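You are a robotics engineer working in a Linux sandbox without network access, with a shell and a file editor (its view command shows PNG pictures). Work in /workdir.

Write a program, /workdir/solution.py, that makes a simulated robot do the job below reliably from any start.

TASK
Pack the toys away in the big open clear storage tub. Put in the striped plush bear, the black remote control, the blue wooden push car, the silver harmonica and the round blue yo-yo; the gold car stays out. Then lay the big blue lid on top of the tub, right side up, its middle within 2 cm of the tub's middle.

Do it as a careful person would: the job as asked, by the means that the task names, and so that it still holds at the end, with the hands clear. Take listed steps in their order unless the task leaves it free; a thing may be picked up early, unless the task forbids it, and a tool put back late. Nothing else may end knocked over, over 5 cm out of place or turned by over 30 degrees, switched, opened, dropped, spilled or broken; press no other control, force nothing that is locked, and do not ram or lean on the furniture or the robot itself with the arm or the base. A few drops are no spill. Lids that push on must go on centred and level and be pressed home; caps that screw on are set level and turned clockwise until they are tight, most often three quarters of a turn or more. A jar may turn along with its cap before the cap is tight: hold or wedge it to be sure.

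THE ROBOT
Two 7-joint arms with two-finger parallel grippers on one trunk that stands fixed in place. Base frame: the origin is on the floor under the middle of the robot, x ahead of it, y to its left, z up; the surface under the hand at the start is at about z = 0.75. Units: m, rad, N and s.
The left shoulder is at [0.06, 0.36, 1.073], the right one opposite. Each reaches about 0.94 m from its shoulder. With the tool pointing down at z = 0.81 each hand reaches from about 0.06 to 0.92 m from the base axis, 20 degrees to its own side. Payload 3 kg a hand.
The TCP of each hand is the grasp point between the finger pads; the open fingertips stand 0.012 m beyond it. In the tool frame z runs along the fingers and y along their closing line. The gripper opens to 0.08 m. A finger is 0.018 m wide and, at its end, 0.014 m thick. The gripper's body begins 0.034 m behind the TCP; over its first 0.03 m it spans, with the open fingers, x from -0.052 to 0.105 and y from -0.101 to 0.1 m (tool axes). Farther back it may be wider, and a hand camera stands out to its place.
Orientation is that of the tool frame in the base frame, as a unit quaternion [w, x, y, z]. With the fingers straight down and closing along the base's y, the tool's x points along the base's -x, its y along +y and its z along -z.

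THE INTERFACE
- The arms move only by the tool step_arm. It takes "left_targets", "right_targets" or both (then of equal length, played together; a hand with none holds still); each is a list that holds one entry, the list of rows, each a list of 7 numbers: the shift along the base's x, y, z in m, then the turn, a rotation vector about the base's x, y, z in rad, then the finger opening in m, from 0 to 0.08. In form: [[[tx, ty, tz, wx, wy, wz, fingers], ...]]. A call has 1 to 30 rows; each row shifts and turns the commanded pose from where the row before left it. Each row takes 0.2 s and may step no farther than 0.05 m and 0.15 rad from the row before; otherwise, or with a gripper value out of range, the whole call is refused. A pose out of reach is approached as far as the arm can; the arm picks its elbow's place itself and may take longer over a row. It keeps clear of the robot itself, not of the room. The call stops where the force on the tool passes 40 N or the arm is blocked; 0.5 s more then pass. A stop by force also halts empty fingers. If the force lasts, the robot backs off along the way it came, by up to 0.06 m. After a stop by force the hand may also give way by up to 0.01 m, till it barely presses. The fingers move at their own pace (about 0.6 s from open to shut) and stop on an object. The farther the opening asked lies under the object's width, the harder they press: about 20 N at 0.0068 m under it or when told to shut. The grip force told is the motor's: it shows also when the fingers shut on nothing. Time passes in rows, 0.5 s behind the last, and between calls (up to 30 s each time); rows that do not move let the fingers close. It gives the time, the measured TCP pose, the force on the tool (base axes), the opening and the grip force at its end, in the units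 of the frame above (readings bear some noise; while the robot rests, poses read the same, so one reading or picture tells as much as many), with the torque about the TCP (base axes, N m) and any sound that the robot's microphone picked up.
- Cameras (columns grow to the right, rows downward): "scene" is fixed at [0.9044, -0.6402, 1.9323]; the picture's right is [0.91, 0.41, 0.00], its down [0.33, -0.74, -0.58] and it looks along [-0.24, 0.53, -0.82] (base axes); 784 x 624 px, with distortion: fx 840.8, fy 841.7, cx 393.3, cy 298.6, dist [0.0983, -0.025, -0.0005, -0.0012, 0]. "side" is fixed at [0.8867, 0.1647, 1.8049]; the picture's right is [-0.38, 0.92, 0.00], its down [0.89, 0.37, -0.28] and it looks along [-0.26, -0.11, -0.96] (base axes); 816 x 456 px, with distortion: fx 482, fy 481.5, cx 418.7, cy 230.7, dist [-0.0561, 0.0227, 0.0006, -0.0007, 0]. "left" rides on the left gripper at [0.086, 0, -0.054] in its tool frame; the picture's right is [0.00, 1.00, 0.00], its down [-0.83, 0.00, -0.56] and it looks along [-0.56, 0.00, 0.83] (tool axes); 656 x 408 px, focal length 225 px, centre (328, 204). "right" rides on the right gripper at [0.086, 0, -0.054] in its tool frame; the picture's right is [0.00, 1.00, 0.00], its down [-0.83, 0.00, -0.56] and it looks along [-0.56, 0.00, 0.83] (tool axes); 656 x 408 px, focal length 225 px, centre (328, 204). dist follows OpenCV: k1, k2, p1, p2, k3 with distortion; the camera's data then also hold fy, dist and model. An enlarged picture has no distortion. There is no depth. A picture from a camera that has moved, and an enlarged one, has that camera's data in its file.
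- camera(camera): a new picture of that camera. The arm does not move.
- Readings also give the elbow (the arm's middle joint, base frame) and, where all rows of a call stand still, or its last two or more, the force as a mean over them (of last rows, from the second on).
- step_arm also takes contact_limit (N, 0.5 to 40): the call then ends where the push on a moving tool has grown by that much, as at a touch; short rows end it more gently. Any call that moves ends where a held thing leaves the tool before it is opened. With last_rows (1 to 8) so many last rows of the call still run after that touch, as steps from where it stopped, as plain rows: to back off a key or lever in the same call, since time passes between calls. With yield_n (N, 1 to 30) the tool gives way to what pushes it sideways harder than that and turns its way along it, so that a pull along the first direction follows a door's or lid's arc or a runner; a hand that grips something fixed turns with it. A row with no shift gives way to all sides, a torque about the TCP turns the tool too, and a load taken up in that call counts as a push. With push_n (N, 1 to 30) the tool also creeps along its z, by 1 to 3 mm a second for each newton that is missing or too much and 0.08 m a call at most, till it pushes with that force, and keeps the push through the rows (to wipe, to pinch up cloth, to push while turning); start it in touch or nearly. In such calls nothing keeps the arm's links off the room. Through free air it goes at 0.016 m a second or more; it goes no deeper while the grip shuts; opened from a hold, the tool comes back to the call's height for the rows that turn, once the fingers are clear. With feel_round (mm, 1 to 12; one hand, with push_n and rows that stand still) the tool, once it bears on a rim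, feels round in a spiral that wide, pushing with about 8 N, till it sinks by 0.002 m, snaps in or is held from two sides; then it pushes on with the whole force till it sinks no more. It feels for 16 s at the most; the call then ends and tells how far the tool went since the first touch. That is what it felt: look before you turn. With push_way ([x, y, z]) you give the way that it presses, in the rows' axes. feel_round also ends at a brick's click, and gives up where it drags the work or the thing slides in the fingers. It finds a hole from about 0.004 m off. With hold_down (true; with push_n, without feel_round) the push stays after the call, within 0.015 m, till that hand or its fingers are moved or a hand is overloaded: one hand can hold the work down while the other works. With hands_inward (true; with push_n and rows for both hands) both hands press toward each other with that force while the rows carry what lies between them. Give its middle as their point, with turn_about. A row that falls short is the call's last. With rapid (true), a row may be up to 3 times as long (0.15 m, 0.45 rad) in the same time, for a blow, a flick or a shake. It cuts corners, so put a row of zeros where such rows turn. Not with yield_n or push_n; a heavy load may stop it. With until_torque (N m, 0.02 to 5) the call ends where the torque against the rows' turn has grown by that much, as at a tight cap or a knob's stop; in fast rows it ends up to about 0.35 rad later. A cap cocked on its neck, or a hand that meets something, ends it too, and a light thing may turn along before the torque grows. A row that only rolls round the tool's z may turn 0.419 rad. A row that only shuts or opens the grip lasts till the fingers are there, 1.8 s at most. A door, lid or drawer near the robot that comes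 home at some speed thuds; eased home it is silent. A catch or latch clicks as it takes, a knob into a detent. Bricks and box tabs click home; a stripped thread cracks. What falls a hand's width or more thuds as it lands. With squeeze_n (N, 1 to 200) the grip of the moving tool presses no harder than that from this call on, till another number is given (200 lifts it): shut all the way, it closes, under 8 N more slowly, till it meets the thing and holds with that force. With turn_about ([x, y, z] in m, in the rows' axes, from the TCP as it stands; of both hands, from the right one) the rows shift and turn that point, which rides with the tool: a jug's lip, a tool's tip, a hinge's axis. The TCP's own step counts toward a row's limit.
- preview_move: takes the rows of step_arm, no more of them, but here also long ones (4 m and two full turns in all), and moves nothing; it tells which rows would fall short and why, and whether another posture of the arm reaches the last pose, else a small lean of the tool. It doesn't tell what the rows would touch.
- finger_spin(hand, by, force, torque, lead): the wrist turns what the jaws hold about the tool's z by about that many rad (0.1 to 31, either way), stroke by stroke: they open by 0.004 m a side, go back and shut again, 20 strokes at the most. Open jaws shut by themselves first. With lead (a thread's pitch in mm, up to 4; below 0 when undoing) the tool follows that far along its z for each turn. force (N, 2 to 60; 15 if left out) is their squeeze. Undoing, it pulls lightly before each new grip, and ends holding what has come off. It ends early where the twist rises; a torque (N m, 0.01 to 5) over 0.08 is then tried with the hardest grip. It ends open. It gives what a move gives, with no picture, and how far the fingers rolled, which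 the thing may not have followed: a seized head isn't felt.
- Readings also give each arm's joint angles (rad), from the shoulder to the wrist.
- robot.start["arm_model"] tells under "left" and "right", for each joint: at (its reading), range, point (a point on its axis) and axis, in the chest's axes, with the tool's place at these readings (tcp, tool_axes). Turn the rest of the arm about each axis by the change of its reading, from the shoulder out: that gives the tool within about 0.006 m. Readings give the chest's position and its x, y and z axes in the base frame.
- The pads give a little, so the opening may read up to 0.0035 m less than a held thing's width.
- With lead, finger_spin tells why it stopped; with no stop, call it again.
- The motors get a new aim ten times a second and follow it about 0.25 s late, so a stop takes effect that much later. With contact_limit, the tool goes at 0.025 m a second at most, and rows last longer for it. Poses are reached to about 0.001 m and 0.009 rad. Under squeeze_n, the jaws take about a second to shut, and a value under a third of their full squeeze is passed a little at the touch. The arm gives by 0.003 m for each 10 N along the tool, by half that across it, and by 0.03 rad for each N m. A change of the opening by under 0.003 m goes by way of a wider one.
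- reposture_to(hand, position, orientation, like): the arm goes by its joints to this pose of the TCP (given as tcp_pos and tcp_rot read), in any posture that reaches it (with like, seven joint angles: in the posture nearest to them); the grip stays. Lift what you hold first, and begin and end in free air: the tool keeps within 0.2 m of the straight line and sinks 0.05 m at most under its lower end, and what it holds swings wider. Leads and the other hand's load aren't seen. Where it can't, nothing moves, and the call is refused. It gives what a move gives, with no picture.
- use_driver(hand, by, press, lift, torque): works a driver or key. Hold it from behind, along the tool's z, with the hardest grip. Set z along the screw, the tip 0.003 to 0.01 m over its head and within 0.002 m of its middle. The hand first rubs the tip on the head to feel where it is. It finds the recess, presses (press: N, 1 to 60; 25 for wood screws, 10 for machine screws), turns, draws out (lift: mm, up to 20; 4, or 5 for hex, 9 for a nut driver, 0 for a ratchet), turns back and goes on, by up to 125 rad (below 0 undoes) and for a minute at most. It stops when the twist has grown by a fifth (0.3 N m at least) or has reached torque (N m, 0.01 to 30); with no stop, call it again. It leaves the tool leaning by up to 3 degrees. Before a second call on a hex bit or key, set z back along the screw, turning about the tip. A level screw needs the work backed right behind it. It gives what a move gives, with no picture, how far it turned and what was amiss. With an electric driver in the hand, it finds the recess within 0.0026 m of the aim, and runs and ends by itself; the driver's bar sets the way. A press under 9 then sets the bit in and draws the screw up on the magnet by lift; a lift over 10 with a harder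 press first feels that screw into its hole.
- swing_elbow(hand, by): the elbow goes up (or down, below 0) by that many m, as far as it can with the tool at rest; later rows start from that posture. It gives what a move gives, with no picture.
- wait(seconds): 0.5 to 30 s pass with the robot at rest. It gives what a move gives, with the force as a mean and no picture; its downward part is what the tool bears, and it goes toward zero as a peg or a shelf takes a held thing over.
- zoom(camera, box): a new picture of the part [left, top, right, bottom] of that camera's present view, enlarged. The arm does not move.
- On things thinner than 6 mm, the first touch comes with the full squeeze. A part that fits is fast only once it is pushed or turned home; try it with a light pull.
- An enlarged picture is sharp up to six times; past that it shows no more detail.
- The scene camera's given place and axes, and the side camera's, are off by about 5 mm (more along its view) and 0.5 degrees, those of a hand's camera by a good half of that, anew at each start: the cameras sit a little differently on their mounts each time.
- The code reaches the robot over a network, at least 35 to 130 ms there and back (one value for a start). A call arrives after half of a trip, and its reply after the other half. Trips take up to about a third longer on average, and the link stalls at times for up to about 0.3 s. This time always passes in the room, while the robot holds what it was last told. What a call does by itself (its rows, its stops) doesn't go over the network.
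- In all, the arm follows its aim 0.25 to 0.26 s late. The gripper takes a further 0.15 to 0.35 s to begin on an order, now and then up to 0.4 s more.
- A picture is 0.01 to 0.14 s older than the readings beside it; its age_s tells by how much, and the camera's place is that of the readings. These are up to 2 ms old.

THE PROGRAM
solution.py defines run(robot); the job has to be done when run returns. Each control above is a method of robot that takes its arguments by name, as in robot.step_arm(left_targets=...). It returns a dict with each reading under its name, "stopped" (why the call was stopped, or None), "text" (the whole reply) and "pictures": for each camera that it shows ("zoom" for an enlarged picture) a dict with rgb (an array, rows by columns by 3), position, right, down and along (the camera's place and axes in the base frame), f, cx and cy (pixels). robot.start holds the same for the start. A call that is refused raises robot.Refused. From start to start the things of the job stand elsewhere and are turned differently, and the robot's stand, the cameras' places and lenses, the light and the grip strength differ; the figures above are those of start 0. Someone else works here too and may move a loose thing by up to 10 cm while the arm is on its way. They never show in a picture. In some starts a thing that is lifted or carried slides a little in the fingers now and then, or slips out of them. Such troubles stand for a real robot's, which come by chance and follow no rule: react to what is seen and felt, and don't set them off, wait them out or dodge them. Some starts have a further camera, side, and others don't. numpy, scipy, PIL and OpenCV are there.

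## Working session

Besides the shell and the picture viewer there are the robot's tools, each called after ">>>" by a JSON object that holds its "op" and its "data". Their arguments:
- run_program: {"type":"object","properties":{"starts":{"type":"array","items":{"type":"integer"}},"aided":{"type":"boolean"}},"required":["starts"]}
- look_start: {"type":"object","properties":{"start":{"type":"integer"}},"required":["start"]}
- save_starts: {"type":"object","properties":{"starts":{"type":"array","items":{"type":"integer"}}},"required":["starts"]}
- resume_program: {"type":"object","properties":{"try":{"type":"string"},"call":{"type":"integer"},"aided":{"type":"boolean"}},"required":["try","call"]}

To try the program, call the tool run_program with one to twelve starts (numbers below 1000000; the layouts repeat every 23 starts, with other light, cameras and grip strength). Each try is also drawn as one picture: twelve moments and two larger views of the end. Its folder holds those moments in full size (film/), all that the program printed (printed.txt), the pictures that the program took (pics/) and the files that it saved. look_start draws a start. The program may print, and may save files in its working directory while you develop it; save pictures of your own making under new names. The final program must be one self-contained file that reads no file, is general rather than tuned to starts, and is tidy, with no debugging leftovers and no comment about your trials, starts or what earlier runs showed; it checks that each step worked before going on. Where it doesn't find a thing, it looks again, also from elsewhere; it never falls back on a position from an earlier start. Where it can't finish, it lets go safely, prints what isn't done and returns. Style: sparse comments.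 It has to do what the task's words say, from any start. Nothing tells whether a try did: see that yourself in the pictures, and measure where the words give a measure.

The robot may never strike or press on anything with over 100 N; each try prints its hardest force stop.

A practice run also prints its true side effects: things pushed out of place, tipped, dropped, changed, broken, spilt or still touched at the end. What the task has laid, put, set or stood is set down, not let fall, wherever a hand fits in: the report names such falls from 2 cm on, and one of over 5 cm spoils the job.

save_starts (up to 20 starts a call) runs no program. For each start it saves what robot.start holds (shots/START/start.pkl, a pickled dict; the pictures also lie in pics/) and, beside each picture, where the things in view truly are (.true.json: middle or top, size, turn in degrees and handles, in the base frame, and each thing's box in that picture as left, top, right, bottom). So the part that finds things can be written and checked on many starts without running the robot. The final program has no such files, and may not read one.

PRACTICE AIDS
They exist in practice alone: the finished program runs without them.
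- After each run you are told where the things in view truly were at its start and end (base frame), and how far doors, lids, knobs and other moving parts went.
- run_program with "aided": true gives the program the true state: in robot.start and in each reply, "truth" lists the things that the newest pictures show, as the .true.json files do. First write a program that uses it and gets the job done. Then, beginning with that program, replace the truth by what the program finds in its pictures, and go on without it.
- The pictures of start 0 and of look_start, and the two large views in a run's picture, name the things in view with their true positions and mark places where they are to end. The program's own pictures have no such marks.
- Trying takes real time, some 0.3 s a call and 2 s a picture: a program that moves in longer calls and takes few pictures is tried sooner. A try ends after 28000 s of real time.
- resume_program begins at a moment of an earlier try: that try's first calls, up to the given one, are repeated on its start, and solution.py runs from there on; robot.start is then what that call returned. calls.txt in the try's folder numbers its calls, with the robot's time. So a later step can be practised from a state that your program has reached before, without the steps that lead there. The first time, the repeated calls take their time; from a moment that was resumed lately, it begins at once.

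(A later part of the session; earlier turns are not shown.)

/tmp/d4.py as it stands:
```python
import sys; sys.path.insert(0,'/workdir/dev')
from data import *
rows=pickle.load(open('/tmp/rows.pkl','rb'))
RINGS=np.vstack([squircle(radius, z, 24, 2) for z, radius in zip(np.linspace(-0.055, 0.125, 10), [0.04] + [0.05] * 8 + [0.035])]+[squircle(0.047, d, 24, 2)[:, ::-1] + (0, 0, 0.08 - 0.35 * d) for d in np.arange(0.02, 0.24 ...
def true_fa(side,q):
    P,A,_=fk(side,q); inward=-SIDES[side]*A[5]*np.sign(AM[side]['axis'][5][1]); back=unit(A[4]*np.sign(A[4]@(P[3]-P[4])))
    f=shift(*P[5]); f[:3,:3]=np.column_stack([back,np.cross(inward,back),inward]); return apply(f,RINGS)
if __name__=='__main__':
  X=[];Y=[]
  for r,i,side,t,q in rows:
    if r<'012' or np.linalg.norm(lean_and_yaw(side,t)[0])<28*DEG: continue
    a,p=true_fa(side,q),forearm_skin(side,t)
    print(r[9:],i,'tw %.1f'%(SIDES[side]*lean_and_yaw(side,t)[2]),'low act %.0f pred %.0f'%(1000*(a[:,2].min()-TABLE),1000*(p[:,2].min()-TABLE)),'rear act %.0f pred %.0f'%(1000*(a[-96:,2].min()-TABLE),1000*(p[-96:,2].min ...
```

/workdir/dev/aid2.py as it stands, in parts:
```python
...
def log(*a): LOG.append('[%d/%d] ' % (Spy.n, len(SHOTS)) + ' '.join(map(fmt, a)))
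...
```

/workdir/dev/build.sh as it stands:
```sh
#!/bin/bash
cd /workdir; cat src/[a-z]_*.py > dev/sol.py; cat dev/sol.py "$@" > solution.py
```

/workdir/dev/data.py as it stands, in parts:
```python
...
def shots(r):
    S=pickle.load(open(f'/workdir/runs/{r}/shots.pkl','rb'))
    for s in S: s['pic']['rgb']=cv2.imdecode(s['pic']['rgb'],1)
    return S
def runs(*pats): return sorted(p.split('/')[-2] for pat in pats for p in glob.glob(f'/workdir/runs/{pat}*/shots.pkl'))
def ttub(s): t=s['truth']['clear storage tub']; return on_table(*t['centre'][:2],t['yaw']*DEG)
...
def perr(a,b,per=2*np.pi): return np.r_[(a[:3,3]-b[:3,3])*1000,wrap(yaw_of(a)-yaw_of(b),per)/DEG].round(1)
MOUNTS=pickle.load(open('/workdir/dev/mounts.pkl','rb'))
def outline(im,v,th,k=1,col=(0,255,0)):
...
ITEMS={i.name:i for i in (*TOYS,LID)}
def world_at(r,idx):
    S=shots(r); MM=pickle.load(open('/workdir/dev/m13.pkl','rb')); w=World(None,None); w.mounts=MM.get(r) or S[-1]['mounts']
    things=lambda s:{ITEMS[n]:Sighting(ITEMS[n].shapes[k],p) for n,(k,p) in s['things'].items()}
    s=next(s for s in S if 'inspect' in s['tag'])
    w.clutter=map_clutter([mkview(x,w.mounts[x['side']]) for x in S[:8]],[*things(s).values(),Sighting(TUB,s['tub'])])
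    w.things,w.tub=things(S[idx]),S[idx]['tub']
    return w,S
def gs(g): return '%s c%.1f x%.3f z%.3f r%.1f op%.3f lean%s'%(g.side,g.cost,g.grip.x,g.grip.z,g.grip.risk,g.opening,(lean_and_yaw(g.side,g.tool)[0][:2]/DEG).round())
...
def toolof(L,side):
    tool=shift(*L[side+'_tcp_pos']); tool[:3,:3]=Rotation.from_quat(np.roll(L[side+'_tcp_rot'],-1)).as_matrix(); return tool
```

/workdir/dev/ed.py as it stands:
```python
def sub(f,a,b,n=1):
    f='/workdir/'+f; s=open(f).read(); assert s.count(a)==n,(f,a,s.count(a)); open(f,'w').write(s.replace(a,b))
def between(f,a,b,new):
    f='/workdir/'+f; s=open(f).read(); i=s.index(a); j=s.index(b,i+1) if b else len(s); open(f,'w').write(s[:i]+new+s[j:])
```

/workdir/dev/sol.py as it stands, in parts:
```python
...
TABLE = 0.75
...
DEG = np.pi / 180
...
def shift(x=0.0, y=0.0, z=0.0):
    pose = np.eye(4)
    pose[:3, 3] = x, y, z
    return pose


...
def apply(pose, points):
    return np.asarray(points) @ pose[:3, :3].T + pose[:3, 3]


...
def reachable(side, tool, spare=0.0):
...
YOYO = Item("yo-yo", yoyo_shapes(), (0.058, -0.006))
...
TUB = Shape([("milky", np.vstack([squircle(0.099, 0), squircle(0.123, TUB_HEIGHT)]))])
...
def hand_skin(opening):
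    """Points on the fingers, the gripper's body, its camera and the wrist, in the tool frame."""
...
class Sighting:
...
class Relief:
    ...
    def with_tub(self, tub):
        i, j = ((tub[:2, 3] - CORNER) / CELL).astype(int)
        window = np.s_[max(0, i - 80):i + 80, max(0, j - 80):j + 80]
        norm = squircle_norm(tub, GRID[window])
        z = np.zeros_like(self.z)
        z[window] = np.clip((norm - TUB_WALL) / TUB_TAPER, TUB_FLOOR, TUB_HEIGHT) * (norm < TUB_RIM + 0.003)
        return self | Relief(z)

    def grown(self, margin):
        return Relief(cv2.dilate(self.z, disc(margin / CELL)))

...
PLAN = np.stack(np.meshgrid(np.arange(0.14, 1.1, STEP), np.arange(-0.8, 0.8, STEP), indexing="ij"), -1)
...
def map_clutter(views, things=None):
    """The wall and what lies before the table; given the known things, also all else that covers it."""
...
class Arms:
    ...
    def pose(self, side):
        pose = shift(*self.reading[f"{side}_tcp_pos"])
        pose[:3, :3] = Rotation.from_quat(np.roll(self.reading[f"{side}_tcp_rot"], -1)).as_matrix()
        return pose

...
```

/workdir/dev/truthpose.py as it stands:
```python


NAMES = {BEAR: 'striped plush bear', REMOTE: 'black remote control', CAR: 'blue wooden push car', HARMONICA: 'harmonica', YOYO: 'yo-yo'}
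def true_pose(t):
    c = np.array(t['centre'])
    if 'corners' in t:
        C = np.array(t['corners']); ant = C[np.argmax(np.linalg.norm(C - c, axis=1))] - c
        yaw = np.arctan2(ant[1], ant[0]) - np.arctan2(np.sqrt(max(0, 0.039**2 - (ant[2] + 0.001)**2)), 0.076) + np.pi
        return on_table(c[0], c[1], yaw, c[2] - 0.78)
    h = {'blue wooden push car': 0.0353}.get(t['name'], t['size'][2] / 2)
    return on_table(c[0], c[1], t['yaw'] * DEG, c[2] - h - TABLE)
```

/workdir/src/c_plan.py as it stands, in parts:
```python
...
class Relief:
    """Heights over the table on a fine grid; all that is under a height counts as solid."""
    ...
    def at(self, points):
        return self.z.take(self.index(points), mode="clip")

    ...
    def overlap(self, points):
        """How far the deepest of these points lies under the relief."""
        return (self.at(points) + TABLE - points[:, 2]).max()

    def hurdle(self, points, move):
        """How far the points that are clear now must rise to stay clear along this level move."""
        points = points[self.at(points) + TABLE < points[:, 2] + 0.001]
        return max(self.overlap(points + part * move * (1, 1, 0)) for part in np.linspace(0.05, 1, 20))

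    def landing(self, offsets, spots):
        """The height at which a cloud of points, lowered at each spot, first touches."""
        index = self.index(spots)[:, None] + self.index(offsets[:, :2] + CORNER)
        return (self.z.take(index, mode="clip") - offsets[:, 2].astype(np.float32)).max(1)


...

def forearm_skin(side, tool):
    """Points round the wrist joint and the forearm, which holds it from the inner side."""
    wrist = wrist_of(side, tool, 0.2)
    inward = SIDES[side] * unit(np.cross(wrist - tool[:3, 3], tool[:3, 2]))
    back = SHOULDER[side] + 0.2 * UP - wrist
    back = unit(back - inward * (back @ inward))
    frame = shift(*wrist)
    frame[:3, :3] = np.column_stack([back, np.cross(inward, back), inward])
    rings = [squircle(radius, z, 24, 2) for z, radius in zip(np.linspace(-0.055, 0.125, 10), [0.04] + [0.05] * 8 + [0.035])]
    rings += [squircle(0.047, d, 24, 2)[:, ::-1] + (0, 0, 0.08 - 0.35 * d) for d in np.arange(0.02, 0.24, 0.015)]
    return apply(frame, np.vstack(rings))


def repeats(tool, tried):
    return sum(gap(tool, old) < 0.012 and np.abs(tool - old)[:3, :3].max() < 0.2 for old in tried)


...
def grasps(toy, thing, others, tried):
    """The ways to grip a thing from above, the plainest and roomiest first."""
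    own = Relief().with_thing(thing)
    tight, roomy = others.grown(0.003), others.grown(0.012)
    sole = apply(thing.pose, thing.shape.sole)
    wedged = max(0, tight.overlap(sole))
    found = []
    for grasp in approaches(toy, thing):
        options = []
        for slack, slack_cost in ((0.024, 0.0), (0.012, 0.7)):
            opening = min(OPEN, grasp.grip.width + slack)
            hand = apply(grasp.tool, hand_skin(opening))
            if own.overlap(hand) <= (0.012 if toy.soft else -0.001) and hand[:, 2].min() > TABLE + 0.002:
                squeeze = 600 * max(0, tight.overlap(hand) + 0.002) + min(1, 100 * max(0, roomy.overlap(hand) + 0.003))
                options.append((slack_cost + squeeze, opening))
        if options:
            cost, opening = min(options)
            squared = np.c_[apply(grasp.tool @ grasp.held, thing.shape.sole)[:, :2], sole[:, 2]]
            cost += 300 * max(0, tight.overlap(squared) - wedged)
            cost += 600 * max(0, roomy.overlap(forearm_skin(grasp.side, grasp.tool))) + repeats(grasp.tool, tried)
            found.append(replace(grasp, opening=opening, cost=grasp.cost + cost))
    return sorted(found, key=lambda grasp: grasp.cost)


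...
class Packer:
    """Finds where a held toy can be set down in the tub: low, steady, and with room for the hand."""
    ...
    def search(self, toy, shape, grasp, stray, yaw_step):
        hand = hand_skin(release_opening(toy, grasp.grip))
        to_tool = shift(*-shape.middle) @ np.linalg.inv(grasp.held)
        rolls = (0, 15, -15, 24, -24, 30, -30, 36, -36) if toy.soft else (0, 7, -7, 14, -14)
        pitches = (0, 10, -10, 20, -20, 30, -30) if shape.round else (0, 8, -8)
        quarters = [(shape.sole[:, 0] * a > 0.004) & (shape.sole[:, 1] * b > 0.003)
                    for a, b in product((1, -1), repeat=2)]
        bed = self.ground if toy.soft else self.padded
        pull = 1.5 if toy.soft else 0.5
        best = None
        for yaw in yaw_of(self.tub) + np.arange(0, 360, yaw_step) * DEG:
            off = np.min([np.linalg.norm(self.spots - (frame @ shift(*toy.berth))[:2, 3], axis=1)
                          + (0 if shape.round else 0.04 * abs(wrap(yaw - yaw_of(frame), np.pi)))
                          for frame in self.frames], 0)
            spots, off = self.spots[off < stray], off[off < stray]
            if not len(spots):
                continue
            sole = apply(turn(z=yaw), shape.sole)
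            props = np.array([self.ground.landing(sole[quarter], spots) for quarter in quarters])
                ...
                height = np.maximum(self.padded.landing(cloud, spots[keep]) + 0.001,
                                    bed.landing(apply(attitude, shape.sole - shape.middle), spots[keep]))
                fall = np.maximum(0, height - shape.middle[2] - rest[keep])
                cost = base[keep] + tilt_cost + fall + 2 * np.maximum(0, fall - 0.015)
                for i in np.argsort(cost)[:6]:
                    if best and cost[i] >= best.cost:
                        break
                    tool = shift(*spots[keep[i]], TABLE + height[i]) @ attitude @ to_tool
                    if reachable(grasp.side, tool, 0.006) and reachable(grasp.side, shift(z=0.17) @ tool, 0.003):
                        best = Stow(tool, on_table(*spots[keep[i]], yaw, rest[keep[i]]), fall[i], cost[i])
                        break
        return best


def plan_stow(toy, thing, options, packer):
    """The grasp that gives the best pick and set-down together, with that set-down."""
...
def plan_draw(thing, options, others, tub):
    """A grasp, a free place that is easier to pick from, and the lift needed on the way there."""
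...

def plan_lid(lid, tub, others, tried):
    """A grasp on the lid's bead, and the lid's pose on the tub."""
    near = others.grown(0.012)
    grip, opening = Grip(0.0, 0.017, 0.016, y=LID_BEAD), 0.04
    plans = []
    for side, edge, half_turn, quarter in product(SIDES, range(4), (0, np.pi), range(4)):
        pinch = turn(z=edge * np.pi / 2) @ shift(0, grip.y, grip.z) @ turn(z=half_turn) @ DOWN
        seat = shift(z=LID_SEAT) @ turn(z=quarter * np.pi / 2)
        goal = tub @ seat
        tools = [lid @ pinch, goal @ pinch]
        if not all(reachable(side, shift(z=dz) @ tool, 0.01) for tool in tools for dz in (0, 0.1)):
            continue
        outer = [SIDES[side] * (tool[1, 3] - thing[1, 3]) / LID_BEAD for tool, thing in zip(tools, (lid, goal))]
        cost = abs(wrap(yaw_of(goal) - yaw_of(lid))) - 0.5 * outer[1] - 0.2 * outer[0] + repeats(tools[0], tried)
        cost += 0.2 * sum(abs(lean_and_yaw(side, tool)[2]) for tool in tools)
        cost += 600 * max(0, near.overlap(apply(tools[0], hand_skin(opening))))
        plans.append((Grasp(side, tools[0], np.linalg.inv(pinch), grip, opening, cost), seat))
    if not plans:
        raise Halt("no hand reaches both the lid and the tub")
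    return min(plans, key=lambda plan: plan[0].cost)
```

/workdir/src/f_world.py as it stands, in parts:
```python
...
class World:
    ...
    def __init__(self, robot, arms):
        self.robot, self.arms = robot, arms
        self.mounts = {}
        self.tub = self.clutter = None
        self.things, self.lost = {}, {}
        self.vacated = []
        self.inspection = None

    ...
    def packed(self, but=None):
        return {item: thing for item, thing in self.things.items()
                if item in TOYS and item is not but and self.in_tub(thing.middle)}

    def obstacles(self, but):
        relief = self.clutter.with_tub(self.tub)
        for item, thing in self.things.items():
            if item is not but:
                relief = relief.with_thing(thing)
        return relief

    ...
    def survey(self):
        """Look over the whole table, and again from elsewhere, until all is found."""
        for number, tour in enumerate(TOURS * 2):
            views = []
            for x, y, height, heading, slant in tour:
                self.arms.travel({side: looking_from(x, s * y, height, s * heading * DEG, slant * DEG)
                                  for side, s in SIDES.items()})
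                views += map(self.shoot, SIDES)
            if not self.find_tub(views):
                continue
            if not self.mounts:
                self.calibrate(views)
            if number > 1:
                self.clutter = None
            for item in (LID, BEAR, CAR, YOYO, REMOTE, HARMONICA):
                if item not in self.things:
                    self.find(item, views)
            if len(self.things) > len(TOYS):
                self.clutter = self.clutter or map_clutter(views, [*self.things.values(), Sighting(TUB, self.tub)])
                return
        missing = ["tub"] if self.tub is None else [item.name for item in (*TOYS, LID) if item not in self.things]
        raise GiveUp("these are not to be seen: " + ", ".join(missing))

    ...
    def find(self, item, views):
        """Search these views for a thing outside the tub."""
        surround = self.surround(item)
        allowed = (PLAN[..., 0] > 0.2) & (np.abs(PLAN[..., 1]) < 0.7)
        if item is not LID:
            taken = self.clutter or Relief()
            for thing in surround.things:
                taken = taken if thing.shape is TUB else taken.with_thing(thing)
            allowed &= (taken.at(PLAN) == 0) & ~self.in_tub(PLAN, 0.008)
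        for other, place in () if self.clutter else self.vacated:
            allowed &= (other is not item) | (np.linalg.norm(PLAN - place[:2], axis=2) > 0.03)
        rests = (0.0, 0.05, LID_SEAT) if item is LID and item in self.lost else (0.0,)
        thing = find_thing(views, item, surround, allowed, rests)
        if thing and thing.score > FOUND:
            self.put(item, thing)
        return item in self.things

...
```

```bash
cd /workdir && python - <<'E'
import sys; sys.path.insert(0,'/workdir/dev')
from ed import *
W='src/f_world.py'
sub(W,'''        self.tub = self.clutter = None
''','''        self.tub = self.clutter = None
        self.mapped = False
''')
sub(W,'''            if number > 1:
                self.clutter = None
''','''            if number > 1 or not self.mapped:
                self.clutter, self.mapped = map_clutter(views), False
''')
sub(W,'''                self.clutter = self.clutter or map_clutter(views, [*self.things.values(), Sighting(TUB, self.tub)])
''','''                if not self.mapped:
                    self.clutter, self.mapped = map_clutter(views, [*self.things.values(), Sighting(TUB, self.tub)]), True
''')
sub(W,'''            taken = self.clutter or Relief()
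''','''            taken = self.clutter
''')
sub(W,'''        for other, place in () if self.clutter else self.vacated:
            allowed &= (other is not item) | (np.linalg.norm(PLAN - place[:2], axis=2) > 0.03)
''','''        misses = sum(np.linalg.norm(PLAN - place[:2], axis=2) < 0.03 for other, place in self.vacated if other is item)
        allowed &= misses < (2 if self.mapped else 1)
''')
P='src/c_plan.py'
sub(P,'''def forearm_skin(''','''# The arm picks its own posture, so the forearm may hang this much lower than reckoned.
SAG = 0.022


def forearm_skin(''')
sub(P,'''            cost += 600 * max(0, roomy.overlap(forearm_skin(grasp.side, grasp.tool))) + repeats(grasp.tool, tried)
''','''            graze = roomy.overlap(forearm_skin(grasp.side, grasp.tool))
            cost += 600 * max(0, graze) + 200 * max(0, graze + SAG / 2) + repeats(grasp.tool, tried)
''')
sub(P,'''                    if reachable(grasp.side, tool, 0.006) and reachable(grasp.side, shift(z=0.17) @ tool, 0.003):
''','''                    if (reachable(grasp.side, tool, 0.006) and reachable(grasp.side, shift(z=0.17) @ tool, 0.003)
                            and self.padded.overlap(forearm_skin(grasp.side, tool)) < -SAG):
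''')
between(P,'''    best = None
    for grasp in options[:12]:''','def plan_lid','''    ranked = np.argsort(cost)
    choice = {i for limit in (0.3, 0.1, 0.06, 0.035) for i in ranked[way[ranked] < limit][:10] if cost[i] < 8}
    best = None
    for grasp in options[:12]:
        body = np.vstack([apply(grasp.tool, hand_skin(grasp.opening)), sole + thing.pose[:3, 3]])
        for i in sorted(choice, key=lambda i: cost[i]):
            if best and grasp.cost + cost[i] > best[0]:
                break
            move = np.append(spots[i] - thing.pose[:2, 3], TABLE - thing.pose[2, 3])
            tool = shift(*move) @ grasp.tool
            if not reachable(grasp.side, tool):
                continue
            forearm = forearm_skin(grasp.side, tool)
            clash = max(0, near.overlap(apply(tool, hand_skin(grasp.opening))), near.overlap(forearm) + SAG)
            forearm = np.vstack([forearm - move, forearm_skin(grasp.side, grasp.tool)])
            hurdle = max(near.hurdle(body, move), others.hurdle(body, move), near.hurdle(forearm, move) + SAG)
            lift = 0.0015 if hurdle < 0.001 else hurdle + 0.015 / (1 + grasp.grip.risk)
            total = grasp.cost + cost[i] + 600 * clash + (10 + 5 * grasp.grip.risk ** 3) * lift
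            if lift < 0.14 and (best is None or total < best[0]):
                best = (total, grasp, move, lift)
    return best and best[1:]


''')
E
dev/build.sh dev/truthpose.py dev/aid2.py
cat > /tmp/d10.py <<'E'
import sys,re; sys.path.insert(0,'/workdir/dev')
from data import *
from multiprocessing import Pool
cv2.setNumThreads(1)
def one(r):
    out=[]; L=open(f'runs/{r}/log.txt').read().split('\n')
    for l in L:
        m=re.match(r'\[\d+/(\d+)\] TAKE (.*) (left|right)',l)
        if m: last=m
        if 'DRAW' in l:
            toy=ITEMS[last[2]]; w,S=world_at(r,int(last[1])+1); th=w.things[toy]; o=w.obstacles(toy); s=''
            for n in range(3):
                G=grasps(toy,th,o,[]); plan=plan_stow(toy,th,G,Packer(w.tub,w.packed(toy))); D=None
                if not plan or n<2 and (plan[0].cost > 3 or plan[1].cost > 0.045 or plan[1].fall > 0.018): D=plan_draw(th,G,o,w.tub)
                if D and (not plan or np.linalg.norm(D[1])>.015):
                    s+=' D(%s c%.0f r%.0f l%.0f %s %.0f)'%(D[0].side[0],D[0].cost,D[0].grip.risk,np.arccos(-D[0].tool[2,2])/DEG,(D[1][:2]*100).round().astype(int),D[2]*1000); th=replace(th,pose=shift(*D[1])@th.pose)
                else: s+=' S(c%.0f l%.0f %.3f)'%(plan[0].cost,np.arccos(-plan[0].tool[2,2])/DEG,plan[1].cost) if plan else ' NONE'; break
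            out.append(r[9:]+' '+toy.name[:6]+s)
    return out
with Pool(2) as p:
    for l in p.imap(one,runs(*sys.argv[1:])):
        if l: print(*l,sep='\n')
E
time python /tmp/d10.py 012 013_start7 013_start88 016 018
```

```text
47 push c D(l c5 r0 l30 [-11  -3] 2) S(c0 l8 0.004)
49 harmon D(r c23 r2 l16 [-6  0] 2) S(c0 l0 0.015)
49 yo-yo S(c5 l35 0.024)
53 harmon D(l c7 r2 l24 [-7  5] 15) S(c0 l8 0.020)
53 yo-yo D(l c2 r0 l24 [-6  8] 2) S(c1 l16 0.024)
71 harmon D(r c6 r2 l24 [6 0] 2) S(c0 l0 0.024)
73 remote D(r c14 r2 l18 [-10   0] 2) S(c1 l0 0.017)
75 yo-yo D(l c4 r0 l38 [-6  1] 2) S(c0 l8 0.027)
79 push c D(l c6 r3 l42 [-19 -16] 28) S(c0 l0 0.009)
12 remote D(r c7 r0 l18 [-9  2] 2) S(c1 l0 0.017)
22 yo-yo D(r c21 r2 l47 [-14  -3] 91) S(c1 l16 0.030)
45 yo-yo D(r c22 r2 l47 [-13  -3] 84) S(c0 l8 0.028)
62 yo-yo D(l c13 r3 l38 [-10  12] 49) S(c0 l0 0.032)
80 harmon D(l c4 r2 l16 [-10  -5] 14) S(c0 l0 0.015)
84 push c D(l c5 r3 l34 [-11   2] 2) S(c0 l0 0.010)
84 harmon D(l c2 r2 l0 [ 5 -1] 2) S(c0 l0 0.023)
85 yo-yo D(l c15 r3 l38 [-10  10] 49) S(c2 l24 0.019)
87 remote D(r c12 r0 l11 [-4  4] 2) S(c1 l0 0.013)
87 push c D(l c3 r2 l16 [-8  2] 2) S(c0 l0 0.019)
87 harmon D(l c4 r2 l24 [-3  1] 2) S(c2 l24 0.013)
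107 push c D(l c5 r3 l34 [-13  -3] 2) S(c0 l0 0.008)
109 harmon D(l c14 r2 l30 [-4  1] 35) D(l c4 r2 l16 [-8  3] 2) S(c0 l0 0.016)
113 yo-yo D(r c7 r0 l47 [-10  -6] 40) S(c0 l8 0.030)
116 push c D(l c5 r0 l30 [-11  -3] 2) S(c0 l0 0.006)
99 harmon D(l c5 r2 l24 [-4  3] 34) S(c2 l16 0.018)
99 yo-yo D(l c2 r0 l24 [-7  8] 2) S(c0 l0 0.045)
real	1m5.200s
user	1m57.984s
sys	0m1.966s
```

```bash
cd /workdir && cat > /tmp/d11.py <<'E'
import sys; sys.path.insert(0,'/tmp')
from d4 import *
w,S=world_at('016_start85',35); th=w.things[YOYO]; o=w.obstacles(YOYO); G=grasps(YOYO,th,o,[]); near=o.grown(.012)
for g in G[:14]:
    D=plan_draw(th,[g],o,w.tub); fa=forearm_skin(g.side,g.tool)
    print(gs(g),'graze %.0f tight %.0f hand %.0f'%(1000*near.overlap(fa),1000*o.overlap(fa),1000*o.grown(.003).overlap(apply(g.tool,hand_skin(g.opening)))),D and (D[1][:2].round(2),round(D[2]*1000)))
for r,i in (('016_start85',35),('013_start85',36),('016_start62',42)):
    S=pickle.load(open(f'runs/{r}/shots.pkl','rb')); L=S[i]['last']; t=toolof(L,'left'); o=Relief().with_tub(ttub(S[i]))
    print(r,[round(1000*x.overlap(f)) for f in (true_fa('left',L['left_joint angles']),forearm_skin('left',t)) for x in (o,o.grown(.012))])
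E
python /tmp/d11.py
```

```text
left c8.8 x0.015 z0.029 r4.8 op0.079 lean[-15. -31.] graze -5 tight -27 hand -14 (array([-0.1,  0.1]), 34)
left c10.7 x0.015 z0.029 r4.8 op0.079 lean[-10. -33.] graze -3 tight -13 hand -6 (array([-0.1 ,  0.12]), 43)
left c10.8 x0.016 z0.029 r6.5 op0.079 lean[ -9. -33.] graze -3 tight -15 hand -14 (array([-0.03, -0.02]), 26)
left c11.4 x0.015 z0.029 r4.8 op0.079 lean[ -8. -34.] graze 0 tight -11 hand -6 (array([-0.1 ,  0.12]), 47)
left c12.0 x0.015 z0.029 r4.8 op0.079 lean[-16. -31.] graze -2 tight -14 hand -6 (array([-0.1,  0.1]), 37)
left c13.4 x0.016 z0.029 r6.5 op0.079 lean[-21. -28.] graze -3 tight -24 hand -6 (array([-0.1,  0.1]), 34)
left c14.5 x0.010 z0.029 r2.6 op0.079 lean[-16. -34.] graze 8 tight -2 hand -14 (array([-0.1,  0.1]), 49)
left c16.1 x0.010 z0.029 r2.6 op0.079 lean[-10. -37.] graze 10 tight 0 hand -14 (array([-0.1 ,  0.12]), 59)
left c16.6 x0.018 z0.029 r10.0 op0.079 lean[ -4. -35.] graze 0 tight -10 hand -6 (array([-0.02, -0.01]), 29)
left c17.2 x0.016 z0.029 r6.5 op0.079 lean[-28. -27.] graze 4 tight -9 hand -6 (array([-0.11,  0.07]), 39)
left c17.6 x0.013 z0.029 r3.6 op0.079 lean[-23. -31.] graze 9 tight -3 hand -6 (array([-0.1,  0.1]), 49)
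left c18.0 x0.010 z0.029 r2.6 op0.079 lean[-17. -35.] graze 11 tight 1 hand -6 (array([-0.1,  0.1]), 51)
left c19.4 x0.018 z0.029 r10.0 op0.079 lean[ -2. -35.] graze 4 tight -5 hand -6 (array([-0.02, -0.01]), 29)
left c19.7 x0.010 z0.029 r2.6 op0.079 lean[-10. -37.] graze 13 tight 4 hand -6 (array([-0.1 ,  0.12]), 62)
016_start85 [-8, 1, -20, -5]
013_start85 [-12, 3, -9, 3]
016_start62 [-6, 7, -13, -6]
```

```bash
cd /workdir && python - <<'E'
import sys; sys.path.insert(0,'/workdir/dev')
from ed import *
P='src/c_plan.py'
sub(P,'SAG = 0.022','SAG = 0.02')
between(P,'    def hurdle(self','    def landing','''    def sweep(self, points, move):
        return max(self.overlap(points + part * move * (1, 1, 0)) for part in np.linspace(0.07, 1, 14))

    def hurdle(self, points, move):
        """How far the points that are clear now must rise to stay clear along this level move."""
        return self.sweep(points[self.at(points) + TABLE < points[:, 2] + 0.001], move)

''')
between(P,'    ranked = np.argsort(cost)','    best = None','''    ranked = np.argsort(cost)[:np.count_nonzero(cost < 8)]
    sector = np.arctan2(*(spots - thing.pose[:2, 3]).T) // (15 * DEG) + 100 * np.digitize(way, (0.02, 0.05, 0.09, 0.15))
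    choice = ranked[np.sort(np.unique(sector[ranked], return_index=True)[1])]
''')
sub(P,'sorted(choice, key=lambda i: cost[i])','choice')
between(P,'''            forearm = forearm_skin(grasp.side, tool)
''','            lift = 0.0015','''            after = forearm_skin(grasp.side, tool)
            clash = max(0, near.overlap(apply(tool, hand_skin(grasp.opening))), near.overlap(after) + SAG)
            hurdle = max(near.hurdle(body, move), others.hurdle(body, move))
            for relief in (near, others):
                graze = relief.sweep(np.vstack([before, after - move]), move)
                if graze > relief.overlap(before) + 0.003:
                    hurdle = max(hurdle, graze + SAG)
''')
sub(P,'''        for i in choice:''','''        before = forearm_skin(grasp.side, grasp.tool)
        for i in choice:''')
sub(P,'(10 + 5 * grasp.grip.risk ** 3)','(10 + 8 * grasp.grip.risk ** 2)')
E
dev/build.sh dev/truthpose.py dev/aid2.py; python /tmp/d11.py | head -7;  time python /tmp/d10.py 012 013_start7 013_start88 016 018
```

```text
left c8.6 x0.015 z0.029 r4.8 op0.079 lean[-15. -31.] graze -5 tight -27 hand -14 (array([-0.14, -0.14]), 37)
left c10.5 x0.015 z0.029 r4.8 op0.079 lean[-10. -33.] graze -3 tight -13 hand -6 (array([-0.14, -0.14]), 52)
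left c10.6 x0.016 z0.029 r6.5 op0.079 lean[ -9. -33.] graze -3 tight -15 hand -14 (array([-0.02, -0.03]), 12)
left c11.2 x0.015 z0.029 r4.8 op0.079 lean[ -8. -34.] graze 0 tight -11 hand -6 (array([-0.14, -0.14]), 53)
left c11.8 x0.015 z0.029 r4.8 op0.079 lean[-16. -31.] graze -2 tight -14 hand -6 (array([-0.1,  0.1]), 35)
left c13.2 x0.016 z0.029 r6.5 op0.079 lean[-21. -28.] graze -3 tight -24 hand -6 (array([-0.1,  0.1]), 32)
left c14.3 x0.010 z0.029 r2.6 op0.079 lean[-16. -34.] graze 8 tight -2 hand -14 (array([-0.1,  0.1]), 47)
47 push c D(l c5 r0 l30 [-11  -3] 2) S(c0 l8 0.004)
49 harmon D(r c23 r2 l16 [-6  0] 2) S(c0 l0 0.015)
49 yo-yo D(l c5 r0 l35 [-11 -10] 30) S(c2 l24 0.018)
53 harmon D(l c5 r2 l24 [-6 25] 41) S(c0 l0 0.020)
53 yo-yo D(l c2 r0 l24 [-6  8] 2) S(c1 l16 0.024)
71 harmon D(r c6 r2 l24 [6 0] 2) S(c0 l0 0.024)
73 remote D(r c14 r2 l18 [-10   0] 2) S(c1 l0 0.017)
75 yo-yo D(l c4 r0 l38 [-7 12] 2) S(c0 l0 0.029)
79 push c D(l c6 r3 l42 [-17 -19] 25) S(c0 l0 0.009)
12 remote D(r c7 r0 l18 [-9  2] 2) S(c1 l0 0.017)
22 yo-yo D(r c21 r2 l47 [-16 -10] 57) S(c1 l16 0.030)
45 yo-yo D(r c22 r2 l47 [-16 -10] 56) S(c0 l8 0.028)
62 yo-yo D(l c8 r5 l34 [-14 -14] 41) S(c0 l0 0.032)
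80 harmon D(l c4 r2 l16 [-12  -9] 8) S(c0 l0 0.015)
84 push c D(l c5 r3 l38 [-9 16] 2) S(c0 l0 0.010)
84 harmon D(l c2 r2 l0 [ 5 -1] 2) S(c0 l0 0.023)
85 yo-yo D(l c9 r5 l34 [-14 -14] 37) S(c2 l24 0.019)
87 remote D(r c12 r0 l11 [-4  5] 2) S(c0 l0 0.013)
87 push c D(l c3 r2 l16 [-8  2] 2) S(c0 l0 0.019)
87 harmon D(l c4 r2 l24 [-14 -15] 2) S(c0 l0 0.014)
107 push c D(l c5 r3 l38 [-9 16] 2) S(c0 l0 0.008)
109 harmon D(l c14 r2 l30 [-13  13] 41) S(c0 l0 0.016)
113 yo-yo D(r c7 r0 l47 [-10  -6] 40) S(c0 l8 0.030)
116 push c D(l c5 r0 l30 [-11  -3] 2) S(c0 l0 0.006)
99 harmon D(l c5 r2 l24 [-6 24] 41) S(c0 l0 0.018)
99 yo-yo D(l c2 r0 l24 [-7  8] 2) S(c0 l0 0.045)
real	1m5.515s
user	2m1.323s
sys	0m1.243s
```

>>> {"op": "run_program", "data": {"starts": [131,154,109,132,137,122], "aided": true}}

```text
start 131: the program ran to its end; ended at 573 s after 249 calls; force stops 0; side effects: yo-yo was let fall 2 cm into its place; picture: runs/020_start131/film.png
truly, at the start (base frame, m): striped plush bear middle [0.587, -0.162, 0.78]; clear storage tub middle [0.556, 0.192, 0.804], turned 172.0 degrees; blue wooden push car middle [0.773, 0.149, 0.785], turned 87.0 degrees; black remote control middle [0.756, -0.26, 0.765], turned -6.0 degrees; yo-yo middle [0.896, 0.031, 0.768], turned 78.0 degrees; harmonica middle [0.768, -0.097, 0.76], turned 129.0 degrees; blue tub lid middle [0.37, -0.23, 0.757], turned -90.0 degrees; orange forward key middle [0.722, -0.272, 0.767], slid to -0.0 (shut 0.0, open 0.002); black reverse key middle [0.753, -0.274, 0.766], slid to -0.0 (shut 0.0, open 0.002); left car door middle [0.72, -0.437, 0.779], turned to 0.0 degrees (shut 0.0, open 60.0)
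truly, at the end (base frame, m): striped plush bear middle [0.547, 0.126, 0.785]; clear storage tub middle [0.556, 0.194, 0.804], turned 172.0 degrees; blue wooden push car middle [0.555, 0.253, 0.789], turned 173.0 degrees; black remote control middle [0.534, 0.202, 0.769], turned -8.0 degrees; yo-yo middle [0.626, 0.184, 0.772], turned -140.0 degrees; harmonica middle [0.518, 0.202, 0.795], turned 172.0 degrees; blue tub lid middle [0.556, 0.194, 0.857], turned -98.0 degrees; sponge middle [0.55, 0.595, 0.766]; plastic cup middle [0.675, 0.62, 0.8], turned -90.0 degrees; battery middle [0.56, 0.455, 0.761], turned -3.0 degrees; surface spray bottle trigger middle [0.844, 0.62, 0.93], turned to -0.0 degrees (shut 0.0, open 20.0); battery middle [0.56, 0.42, 0.761], turned 0.0 degrees; rear axle middle [0.663, -0.471, 0.765], turned to -0.0 degrees (shut 0.0, open 360.0); white battery tray middle [0.56, 0.42, 0.757], turned -90.0 degrees; right car door middle [0.721, -0.504, 0.779], turned to 0.0 degrees (shut 0.0, open 60.0); small steel screwdriver middle [0.69, -0.575, 0.754], turned -149.0 degrees
truly, parts that move: orange forward key slides from 0 (shut) to 2 (open) mm: -0 at the start, -0 to -0 on the way, -0 at the end; black reverse key slides from 0 (shut) to 2 (open) mm: -0 at the start, -0 to -0 on the way, -0 at the end; left car door turns from 0 (shut) to 60 (open) degrees: 0 at the start, 0 to 0 on the way, 0 at the end; rear axle turns from 0 (shut) to 360 (open) degrees: -0 at the start, -0 to -0 on the way, -0 at the end; front push car wheels turns from 0 (shut) to 360 (open) degrees: 0 at the start, -4.9 to 298.5 on the way, 293.8 at the end; kitchen scale tare button slides from 0 (shut) to 2 (open) mm: -0 at the start, -0 to -0 on the way,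 -0 at the end; rear push car wheels turns from 0 (shut) to 360 (open) degrees: 0 at the start, -30.3 to 0 on the way, -26.4 at the end; clear pencil case lid turns from 0 (shut) to 110 (open) degrees: 134.7 at the start, 134.7 to 134.7 on the way, 134.7 at the end

start 154: the program ran to its end; ended at 911 s after 412 calls; force stops 0; side effects: toy tub/cap was dropped, not set down; blue tub lid was let fall 13 cm into its place; picture: runs/020_start154/film.png
truly, at the start (base frame, m): striped plush bear middle [0.587, -0.162, 0.78]; clear storage tub middle [0.556, 0.192, 0.804], turned 172.0 degrees; blue wooden push car middle [0.773, 0.149, 0.785], turned 87.0 degrees; black remote control middle [0.756, -0.26, 0.765], turned -6.0 degrees; yo-yo middle [0.896, 0.031, 0.768], turned 78.0 degrees; harmonica middle [0.768, -0.097, 0.76], turned 129.0 degrees; blue tub lid middle [0.37, -0.23, 0.757], turned -90.0 degrees
truly, at the end (base frame, m): striped plush bear middle [0.488, 0.208, 0.784]; clear storage tub middle [0.555, 0.198, 0.804], turned 172.0 degrees; blue wooden push car middle [0.61, 0.199, 0.789], turned 83.0 degrees; black remote control middle [0.565, 0.228, 0.769], turned -97.0 degrees; yo-yo middle [0.545, 0.128, 0.772], turned 171.0 degrees; harmonica middle [0.563, 0.235, 0.795], turned 81.0 degrees; blue tub lid middle [0.481, -0.02, 0.813], turned -94.0 degrees; sponge middle [0.55, 0.595, 0.766]; plastic cup middle [0.675, 0.62, 0.8], turned -90.0 degrees; battery middle [0.56, 0.455, 0.761], turned -3.0 degrees; surface spray bottle trigger middle [0.844, 0.62, 0.93], turned to -0.0 degrees (shut 0.0, open 20.0); battery middle [0.56, 0.42, 0.761], turned 0.0 degrees; rear axle middle [0.663, -0.471,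 0.765], turned to -0.0 degrees (shut 0.0, open 360.0); white battery tray middle [0.56, 0.42, 0.757], turned -90.0 degrees; right car door middle [0.721, -0.504, 0.779], turned to 0.0 degrees (shut 0.0, open 60.0); small steel screwdriver middle [0.69, -0.575, 0.754], turned -149.0 degrees
truly, parts that move: rear axle turns from 0 (shut) to 360 (open) degrees: -0 at the start, -0 to -0 on the way, -0 at the end; left car door turns from 0 (shut) to 60 (open) degrees: 0 at the start, 0 to 0 on the way, 0 at the end; front push car wheels turns from 0 (shut) to 360 (open) degrees: 0 at the start, 0 to 78 on the way, 76.9 at the end; kitchen scale tare button slides from 0 (shut) to 2 (open) mm: -0 at the start, -0 to -0 on the way, -0 at the end; orange forward key slides from 0 (shut) to 2 (open) mm: -0 at the start, -0 to -0 on the way, -0 at the end; black reverse key slides from 0 (shut) to 2 (open) mm: -0 at the start, -0 to -0 on the way, -0 at the end; rear push car wheels turns from 0 (shut) to 360 (open) degrees: 0 at the start, -69.8 to 5.8 on the way, -60.7 at the end; clear pencil case lid turns from 0 (shut) to 110 (open) degrees: 134.7 at the start, 134.7 to 134.7 on the way, 134.7 at the end
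Stopped, because the lid is not where it was. Not in place: lid

start 109: the program ran to its end; ended at 578 s after 255 calls; force stops 0; side effects: none; picture: runs/020_start109/film.png
truly, at the start (base frame, m): striped plush bear middle [0.604, -0.209, 0.78]; clear storage tub middle [0.49, 0.078, 0.804], turned -90.0 degrees; blue wooden push car middle [0.719, 0.204, 0.785], turned -30.0 degrees; black remote control middle [0.759, -0.182, 0.765], turned -62.0 degrees; yo-yo middle [0.88, 0.12, 0.768], turned -3.0 degrees; harmonica middle [0.881, -0.022, 0.76], turned 166.0 degrees; blue tub lid middle [0.37, -0.242, 0.757], turned -90.0 degrees; battery middle [0.56, 0.285, 0.761], turned 3.0 degrees; battery middle [0.56, 0.32, 0.761], turned 0.0 degrees; rear push car wheels middle [0.686, 0.223, 0.766], turned to 0.0 degrees (shut 0.0, open 360.0); white battery tray middle [0.56, 0.32, 0.757], turned -90.0 degrees; battery middle [0.56, 0.355, 0.761], turned -3.0 degrees; front push car wheels middle [0.752, 0.185, 0.766], turned to 0.0 degrees (shut 0.0, open 360.0); kitchen scale tare button middle [0.729, 0.32, 0.769], slid to -0.0 (shut 0.0, open 0.002); left car door middle [0.72, -0.449, 0.779], turned to 0.0 degrees (shut 0.0, open 60.0)
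truly, at the end (base frame, m): striped plush bear middle [0.492, 0.145, 0.785]; clear storage tub middle [0.491, 0.076, 0.804], turned -90.0 degrees; blue wooden push car middle [0.48, 0.021, 0.789], turned -178.0 degrees; black remote control middle [0.456, 0.075, 0.769], turned 1.0 degrees; yo-yo middle [0.544, 0.08, 0.772], turned 37.0 degrees; harmonica middle [0.458, 0.079, 0.795], turned 0.0 degrees; blue tub lid middle [0.49, 0.076, 0.857], turned -89.0 degrees; sponge middle [0.55, 0.495, 0.766]; plastic cup middle [0.675, 0.52, 0.8], turned -90.0 degrees; rear axle middle [0.663, -0.484, 0.765], turned to -0.0 degrees (shut 0.0, open 360.0); surface spray bottle trigger middle [0.844, 0.52, 0.93], turned to -0.0 degrees (shut 0.0, open 20.0); right car door middle [0.721, -0.516, 0.779], turned to 0.0 degrees (shut 0.0, open 60.0); small steel screwdriver middle [0.691, -0.587, 0.754], turned -149.0 degrees; gold toy car middle [0.715, -0.483, 0.781], turned -89.0 degrees; left car door middle [0.72, -0.449, 0.779], turned to 0.0 degrees (shut 0.0, open 60.0); microfibre cloth middle [0.501, 0.809, 0.743], its own corners [[0.346, 0.968, 0.744], [0.343, 0.665, 0.744], [0.647, 0.657, 0.743], [0.649, 0.959, 0.746]], 100% lying open
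truly, parts that move: rear push car wheels turns from 0 (shut) to 360 (open) degrees: 0 at the start, -13.8 to 0.1 on the way, -10.9 at the end; front push car wheels turns from 0 (shut) to 360 (open) degrees: 0 at the start, -0.2 to 10.4 on the way, 10.4 at the end; kitchen scale tare button slides from 0 (shut) to 2 (open) mm: -0 at the start, -0 to -0 on the way, -0 at the end; left car door turns from 0 (shut) to 60 (open) degrees: 0 at the start, 0 to 0 on the way, 0 at the end; rear axle turns from 0 (shut) to 360 (open) degrees: -0 at the start, -0 to -0 on the way, -0 at the end; orange forward key slides from 0 (shut) to 2 (open) mm: -0 at the start, -0 to -0 on the way, -0 at the end; black reverse key slides from 0 (shut) to 2 (open) mm: -0 at the start, -0 to -0 on the way, -0 at the end; surface spray bottle trigger turns from 0 (shut) to 20 (open) degrees: -0 at the start, -0 to -0 on the way, -0 at the end

start 132: the program ran to its end; ended at 459 s after 195 calls; force stops 0; side effects: none; picture: runs/020_start132/film.png
truly, at the start (base frame, m): striped plush bear middle [0.604, -0.209, 0.78]; clear storage tub middle [0.49, 0.078, 0.804], turned -90.0 degrees; blue wooden push car middle [0.719, 0.204, 0.785], turned -30.0 degrees; black remote control middle [0.759, -0.182, 0.765], turned -62.0 degrees; yo-yo middle [0.88, 0.12, 0.768], turned -3.0 degrees; harmonica middle [0.881, -0.022, 0.76], turned 166.0 degrees; blue tub lid middle [0.37, -0.242, 0.757], turned -90.0 degrees; left car door middle [0.72, -0.45, 0.779], turned to 0.0 degrees (shut 0.0, open 60.0); battery middle [0.56, 0.285, 0.761], turned 3.0 degrees; rear push car wheels middle [0.686, 0.223, 0.766], turned to 0.0 degrees (shut 0.0, open 360.0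); battery middle [0.56, 0.32, 0.761], turned 0.0 degrees; gold toy car middle [0.715, -0.483, 0.781], turned -89.0 degrees; orange forward key middle [0.729, -0.16, 0.767], slid to -0.0 (shut 0.0, open 0.002); rear axle middle [0.663, -0.484, 0.765], turned to -0.0 degrees (shut 0.0, open 360.0); white battery tray middle [0.56, 0.32, 0.757], turned -90.0 degrees; left front wheel middle [0.767, -0.446, 0.765], turned to 0.0 degrees (shut 0.0, open 360.0)
truly, at the end (base frame, m): striped plush bear middle [0.499, 0.141, 0.784]; clear storage tub middle [0.491, 0.076, 0.804], turned -90.0 degrees; blue wooden push car middle [0.496, 0.023, 0.789], turned 0.0 degrees; black remote control middle [0.527, 0.069, 0.769], turned 179.0 degrees; yo-yo middle [0.425, 0.075, 0.772], turned -152.0 degrees; harmonica middle [0.529, 0.07, 0.795], turned 179.0 degrees; blue tub lid middle [0.491, 0.076, 0.857], turned -91.0 degrees; sponge middle [0.55, 0.495, 0.766]; plastic cup middle [0.675, 0.52, 0.8], turned -90.0 degrees; rear axle middle [0.663, -0.484, 0.765], turned to -0.0 degrees (shut 0.0, open 360.0); surface spray bottle trigger middle [0.844, 0.52, 0.93], turned to -0.0 degrees (shut 0.0, open 20.0); right car door middle [0.721, -0.517, 0.779], turned to 0.0 degrees (shut 0.0, open 60.0); small steel screwdriver middle [0.69, -0.587, 0.754], turned -149.0 degrees; gold toy car middle [0.715, -0.483, 0.781], turned -89.0 degrees; left car door middle [0.72, -0.45, 0.779], turned to 0.0 degrees (shut 0.0, open 60.0); microfibre cloth middle [0.501, 0.809, 0.743], its own corners [[0.346, 0.968, 0.744], [0.343, 0.665, 0.744], [0.647, 0.657, 0.743], [0.649, 0.959, 0.746]], 100% lying open
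truly, parts that move: left car door turns from 0 (shut) to 60 (open) degrees: 0 at the start, 0 to 0 on the way, 0 at the end; rear push car wheels turns from 0 (shut) to 360 (open) degrees: 0 at the start, -10.6 to 0 on the way, -10.6 at the end; orange forward key slides from 0 (shut) to 2 (open) mm: -0 at the start, -0 to -0 on the way, -0 at the end; rear axle turns from 0 (shut) to 360 (open) degrees: -0 at the start, -0 to -0 on the way, -0 at the end; left front wheel turns from 0 (shut) to 360 (open) degrees: 0 at the start, 0 to 0 on the way, 0 at the end; kitchen scale tare button slides from 0 (shut) to 2 (open) mm: -0 at the start, -0 to -0 on the way, -0 at the end; front push car wheels turns from 0 (shut) to 360 (open) degrees: 0 at the start, -4.8 to 0 on the way, -4.8 at the end; black reverse key slides from 0 (shut) to 2 (open) mm: -0 at the start, -0 to -0 on the way, -0 at the end

start 137: the program ran to its end; ended at 627 s after 269 calls; force stops 0; side effects: none; picture: runs/020_start137/film.png
truly, at the start (base frame, m): striped plush bear middle [0.543, -0.238, 0.78]; clear storage tub middle [0.482, 0.014, 0.804], turned -86.0 degrees; blue wooden push car middle [0.639, 0.301, 0.785], turned 84.0 degrees; black remote control middle [0.703, -0.382, 0.765], turned -25.0 degrees; yo-yo middle [0.918, -0.113, 0.768], turned 62.0 degrees; harmonica middle [0.772, -0.024, 0.76], turned -100.0 degrees; blue tub lid middle [0.317, -0.29, 0.757], turned -90.0 degrees; rear push car wheels middle [0.635, 0.263, 0.766], turned to 0.0 degrees (shut 0.0, open 360.0); battery middle [0.56, 0.285, 0.761], turned 3.0 degrees; front push car wheels middle [0.643, 0.339, 0.766], turned to 0.0 degrees (shut 0.0, open 360.0); kitchen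 scale tare button middle [0.729, 0.32, 0.769], slid to -0.0 (shut 0.0, open 0.002); battery middle [0.56, 0.32, 0.761], turned 0.0 degrees; white battery tray middle [0.56, 0.32, 0.757], turned -90.0 degrees; battery middle [0.56, 0.355, 0.761], turned -3.0 degrees
truly, at the end (base frame, m): striped plush bear middle [0.472, 0.072, 0.784]; clear storage tub middle [0.484, 0.011, 0.804], turned -86.0 degrees; blue wooden push car middle [0.486, -0.045, 0.789], turned 0.0 degrees; black remote control middle [0.514, 0.0, 0.769], turned 179.0 degrees; yo-yo middle [0.468, 0.029, 0.825], turned 153.0 degrees; harmonica middle [0.516, 0.006, 0.799], turned -176.0 degrees; blue tub lid middle [0.484, 0.011, 0.857], turned -87.0 degrees; sponge middle [0.55, 0.495, 0.766]; plastic cup middle [0.675, 0.52, 0.8], turned -90.0 degrees; right car door middle [0.668, -0.564, 0.779], turned to 0.0 degrees (shut 0.0, open 60.0); gold toy car middle [0.662, -0.531, 0.781], turned -89.0 degrees; left car door middle [0.667, -0.497, 0.779], turned to 0.0 degrees (shut 0.0, open 60.0); small steel screwdriver middle [0.638, -0.635, 0.754], turned -149.0 degrees; surface spray bottle trigger middle [0.844, 0.52, 0.93], turned to -0.0 degrees (shut 0.0, open 20.0); left front wheel middle [0.714, -0.494, 0.765], turned to 0.0 degrees (shut 0.0, open 360.0); microfibre cloth middle [0.501, 0.809, 0.743], its own corners [[0.346, 0.968, 0.744], [0.343, 0.665, 0.744], [0.647, 0.657, 0.743], [0.649, 0.959, 0.746]], 100% lying open
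truly, parts that move: rear push car wheels turns from 0 (shut) to 360 (open) degrees: 0 at the start, -2.8 to 7.4 on the way, 4.7 at the end; front push car wheels turns from 0 (shut) to 360 (open) degrees: 0 at the start, -2 to 81.9 on the way, 81.3 at the end; kitchen scale tare button slides from 0 (shut) to 2 (open) mm: -0 at the start, -0 to -0 on the way, -0 at the end; orange forward key slides from 0 (shut) to 2 (open) mm: -0 at the start, -0 to -0 on the way, -0 at the end; black reverse key slides from 0 (shut) to 2 (open) mm: -0 at the start, -0 to -0 on the way, -0 at the end; surface spray bottle trigger turns from 0 (shut) to 20 (open) degrees: -0 at the start, -0 to -0 on the way, -0 at the end; left car door turns from 0 (shut) to 60 (open) degrees: 0 at the start, 0 to 0 on the way, 0 at the end; rear axle turns from 0 (shut) to 360 (open) degrees: -0 at the start, -0 to -0 on the way, -0 at the end

start 122: the program ran to its end; ended at 663 s after 298 calls; force stops 0; side effects: none; picture: runs/020_start122/film.png
truly, at the start (base frame, m): striped plush bear middle [0.641, -0.214, 0.78]; clear storage tub middle [0.57, 0.151, 0.804], turned 86.0 degrees; blue wooden push car middle [0.742, 0.348, 0.785], turned -33.0 degrees; black remote control middle [0.771, -0.181, 0.765], turned -108.0 degrees; yo-yo middle [0.884, 0.127, 0.768], turned 110.0 degrees; harmonica middle [0.884, 0.028, 0.76], turned 141.0 degrees; blue tub lid middle [0.401, -0.14, 0.757], turned -90.0 degrees; battery middle [0.56, 0.435, 0.761], turned 3.0 degrees; rear push car wheels middle [0.71, 0.369, 0.766], turned to 0.0 degrees (shut 0.0, open 360.0); black reverse key middle [0.758, -0.175, 0.766], slid to -0.0 (shut 0.0, open 0.002); battery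 middle [0.56, 0.47, 0.761], turned 0.0 degrees; left car door middle [0.751, -0.348, 0.779], turned to 0.0 degrees (shut 0.0, open 60.0); white battery tray middle [0.56, 0.47, 0.757], turned -90.0 degrees; orange forward key middle [0.766, -0.145, 0.767], slid to -0.0 (shut 0.0, open 0.002); rear axle middle [0.694, -0.382, 0.765], turned to -0.0 degrees (shut 0.0, open 360.0); front push car wheels middle [0.774, 0.327, 0.766], turned to 0.0 degrees (shut 0.0, open 360.0)
truly, at the end (base frame, m): striped plush bear middle [0.559, 0.109, 0.785]; clear storage tub middle [0.571, 0.154, 0.804], turned 86.0 degrees; blue wooden push car middle [0.588, 0.207, 0.789], turned -6.0 degrees; black remote control middle [0.606, 0.158, 0.772], turned -5.0 degrees; yo-yo middle [0.536, 0.168, 0.806], turned -30.0 degrees; harmonica middle [0.616, 0.154, 0.795], turned 176.0 degrees; blue tub lid middle [0.571, 0.154, 0.857], turned -96.0 degrees; sponge middle [0.55, 0.645, 0.766]; plastic cup middle [0.675, 0.67, 0.8], turned -90.0 degrees; battery middle [0.56, 0.505, 0.761], turned -3.0 degrees; battery middle [0.56, 0.47, 0.761], turned 0.0 degrees; white battery tray middle [0.56, 0.47, 0.757], turned -90.0 degrees; battery middle [0.56, 0.435, 0.761], turned 3.0 degrees; surface spray bottle trigger middle [0.844, 0.67, 0.93], turned to -0.0 degrees (shut 0.0, open 20.0); kitchen scale tare button middle [0.729, 0.47, 0.769], slid to -0.0 (shut 0.0, open 0.002); small steel screwdriver middle [0.721, -0.485, 0.754], turned -149.0 degrees
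truly, parts that move: rear push car wheels turns from 0 (shut) to 360 (open) degrees: 0 at the start, 0 to 25.1 on the way, 25.1 at the end; black reverse key slides from 0 (shut) to 2 (open) mm: -0 at the start, -0 to -0 on the way, -0 at the end; left car door turns from 0 (shut) to 60 (open) degrees: 0 at the start, 0 to 0 on the way, 0 at the end; orange forward key slides from 0 (shut) to 2 (open) mm: -0 at the start, -0 to 0.7 on the way, 0.7 at the end; rear axle turns from 0 (shut) to 360 (open) degrees: -0 at the start, -0 to -0 on the way, -0 at the end; front push car wheels turns from 0 (shut) to 360 (open) degrees: 0 at the start, 0 to 31.1 on the way, 31.1 at the end; right car door turns from 0 (shut) to 60 (open) degrees: 0 at the start, 0 to 0 on the way, 0 at the end; left front wheel turns from 0 (shut) to 360 (open) degrees: 0 at the start, 0 to 0 on the way, 0 at the end
```

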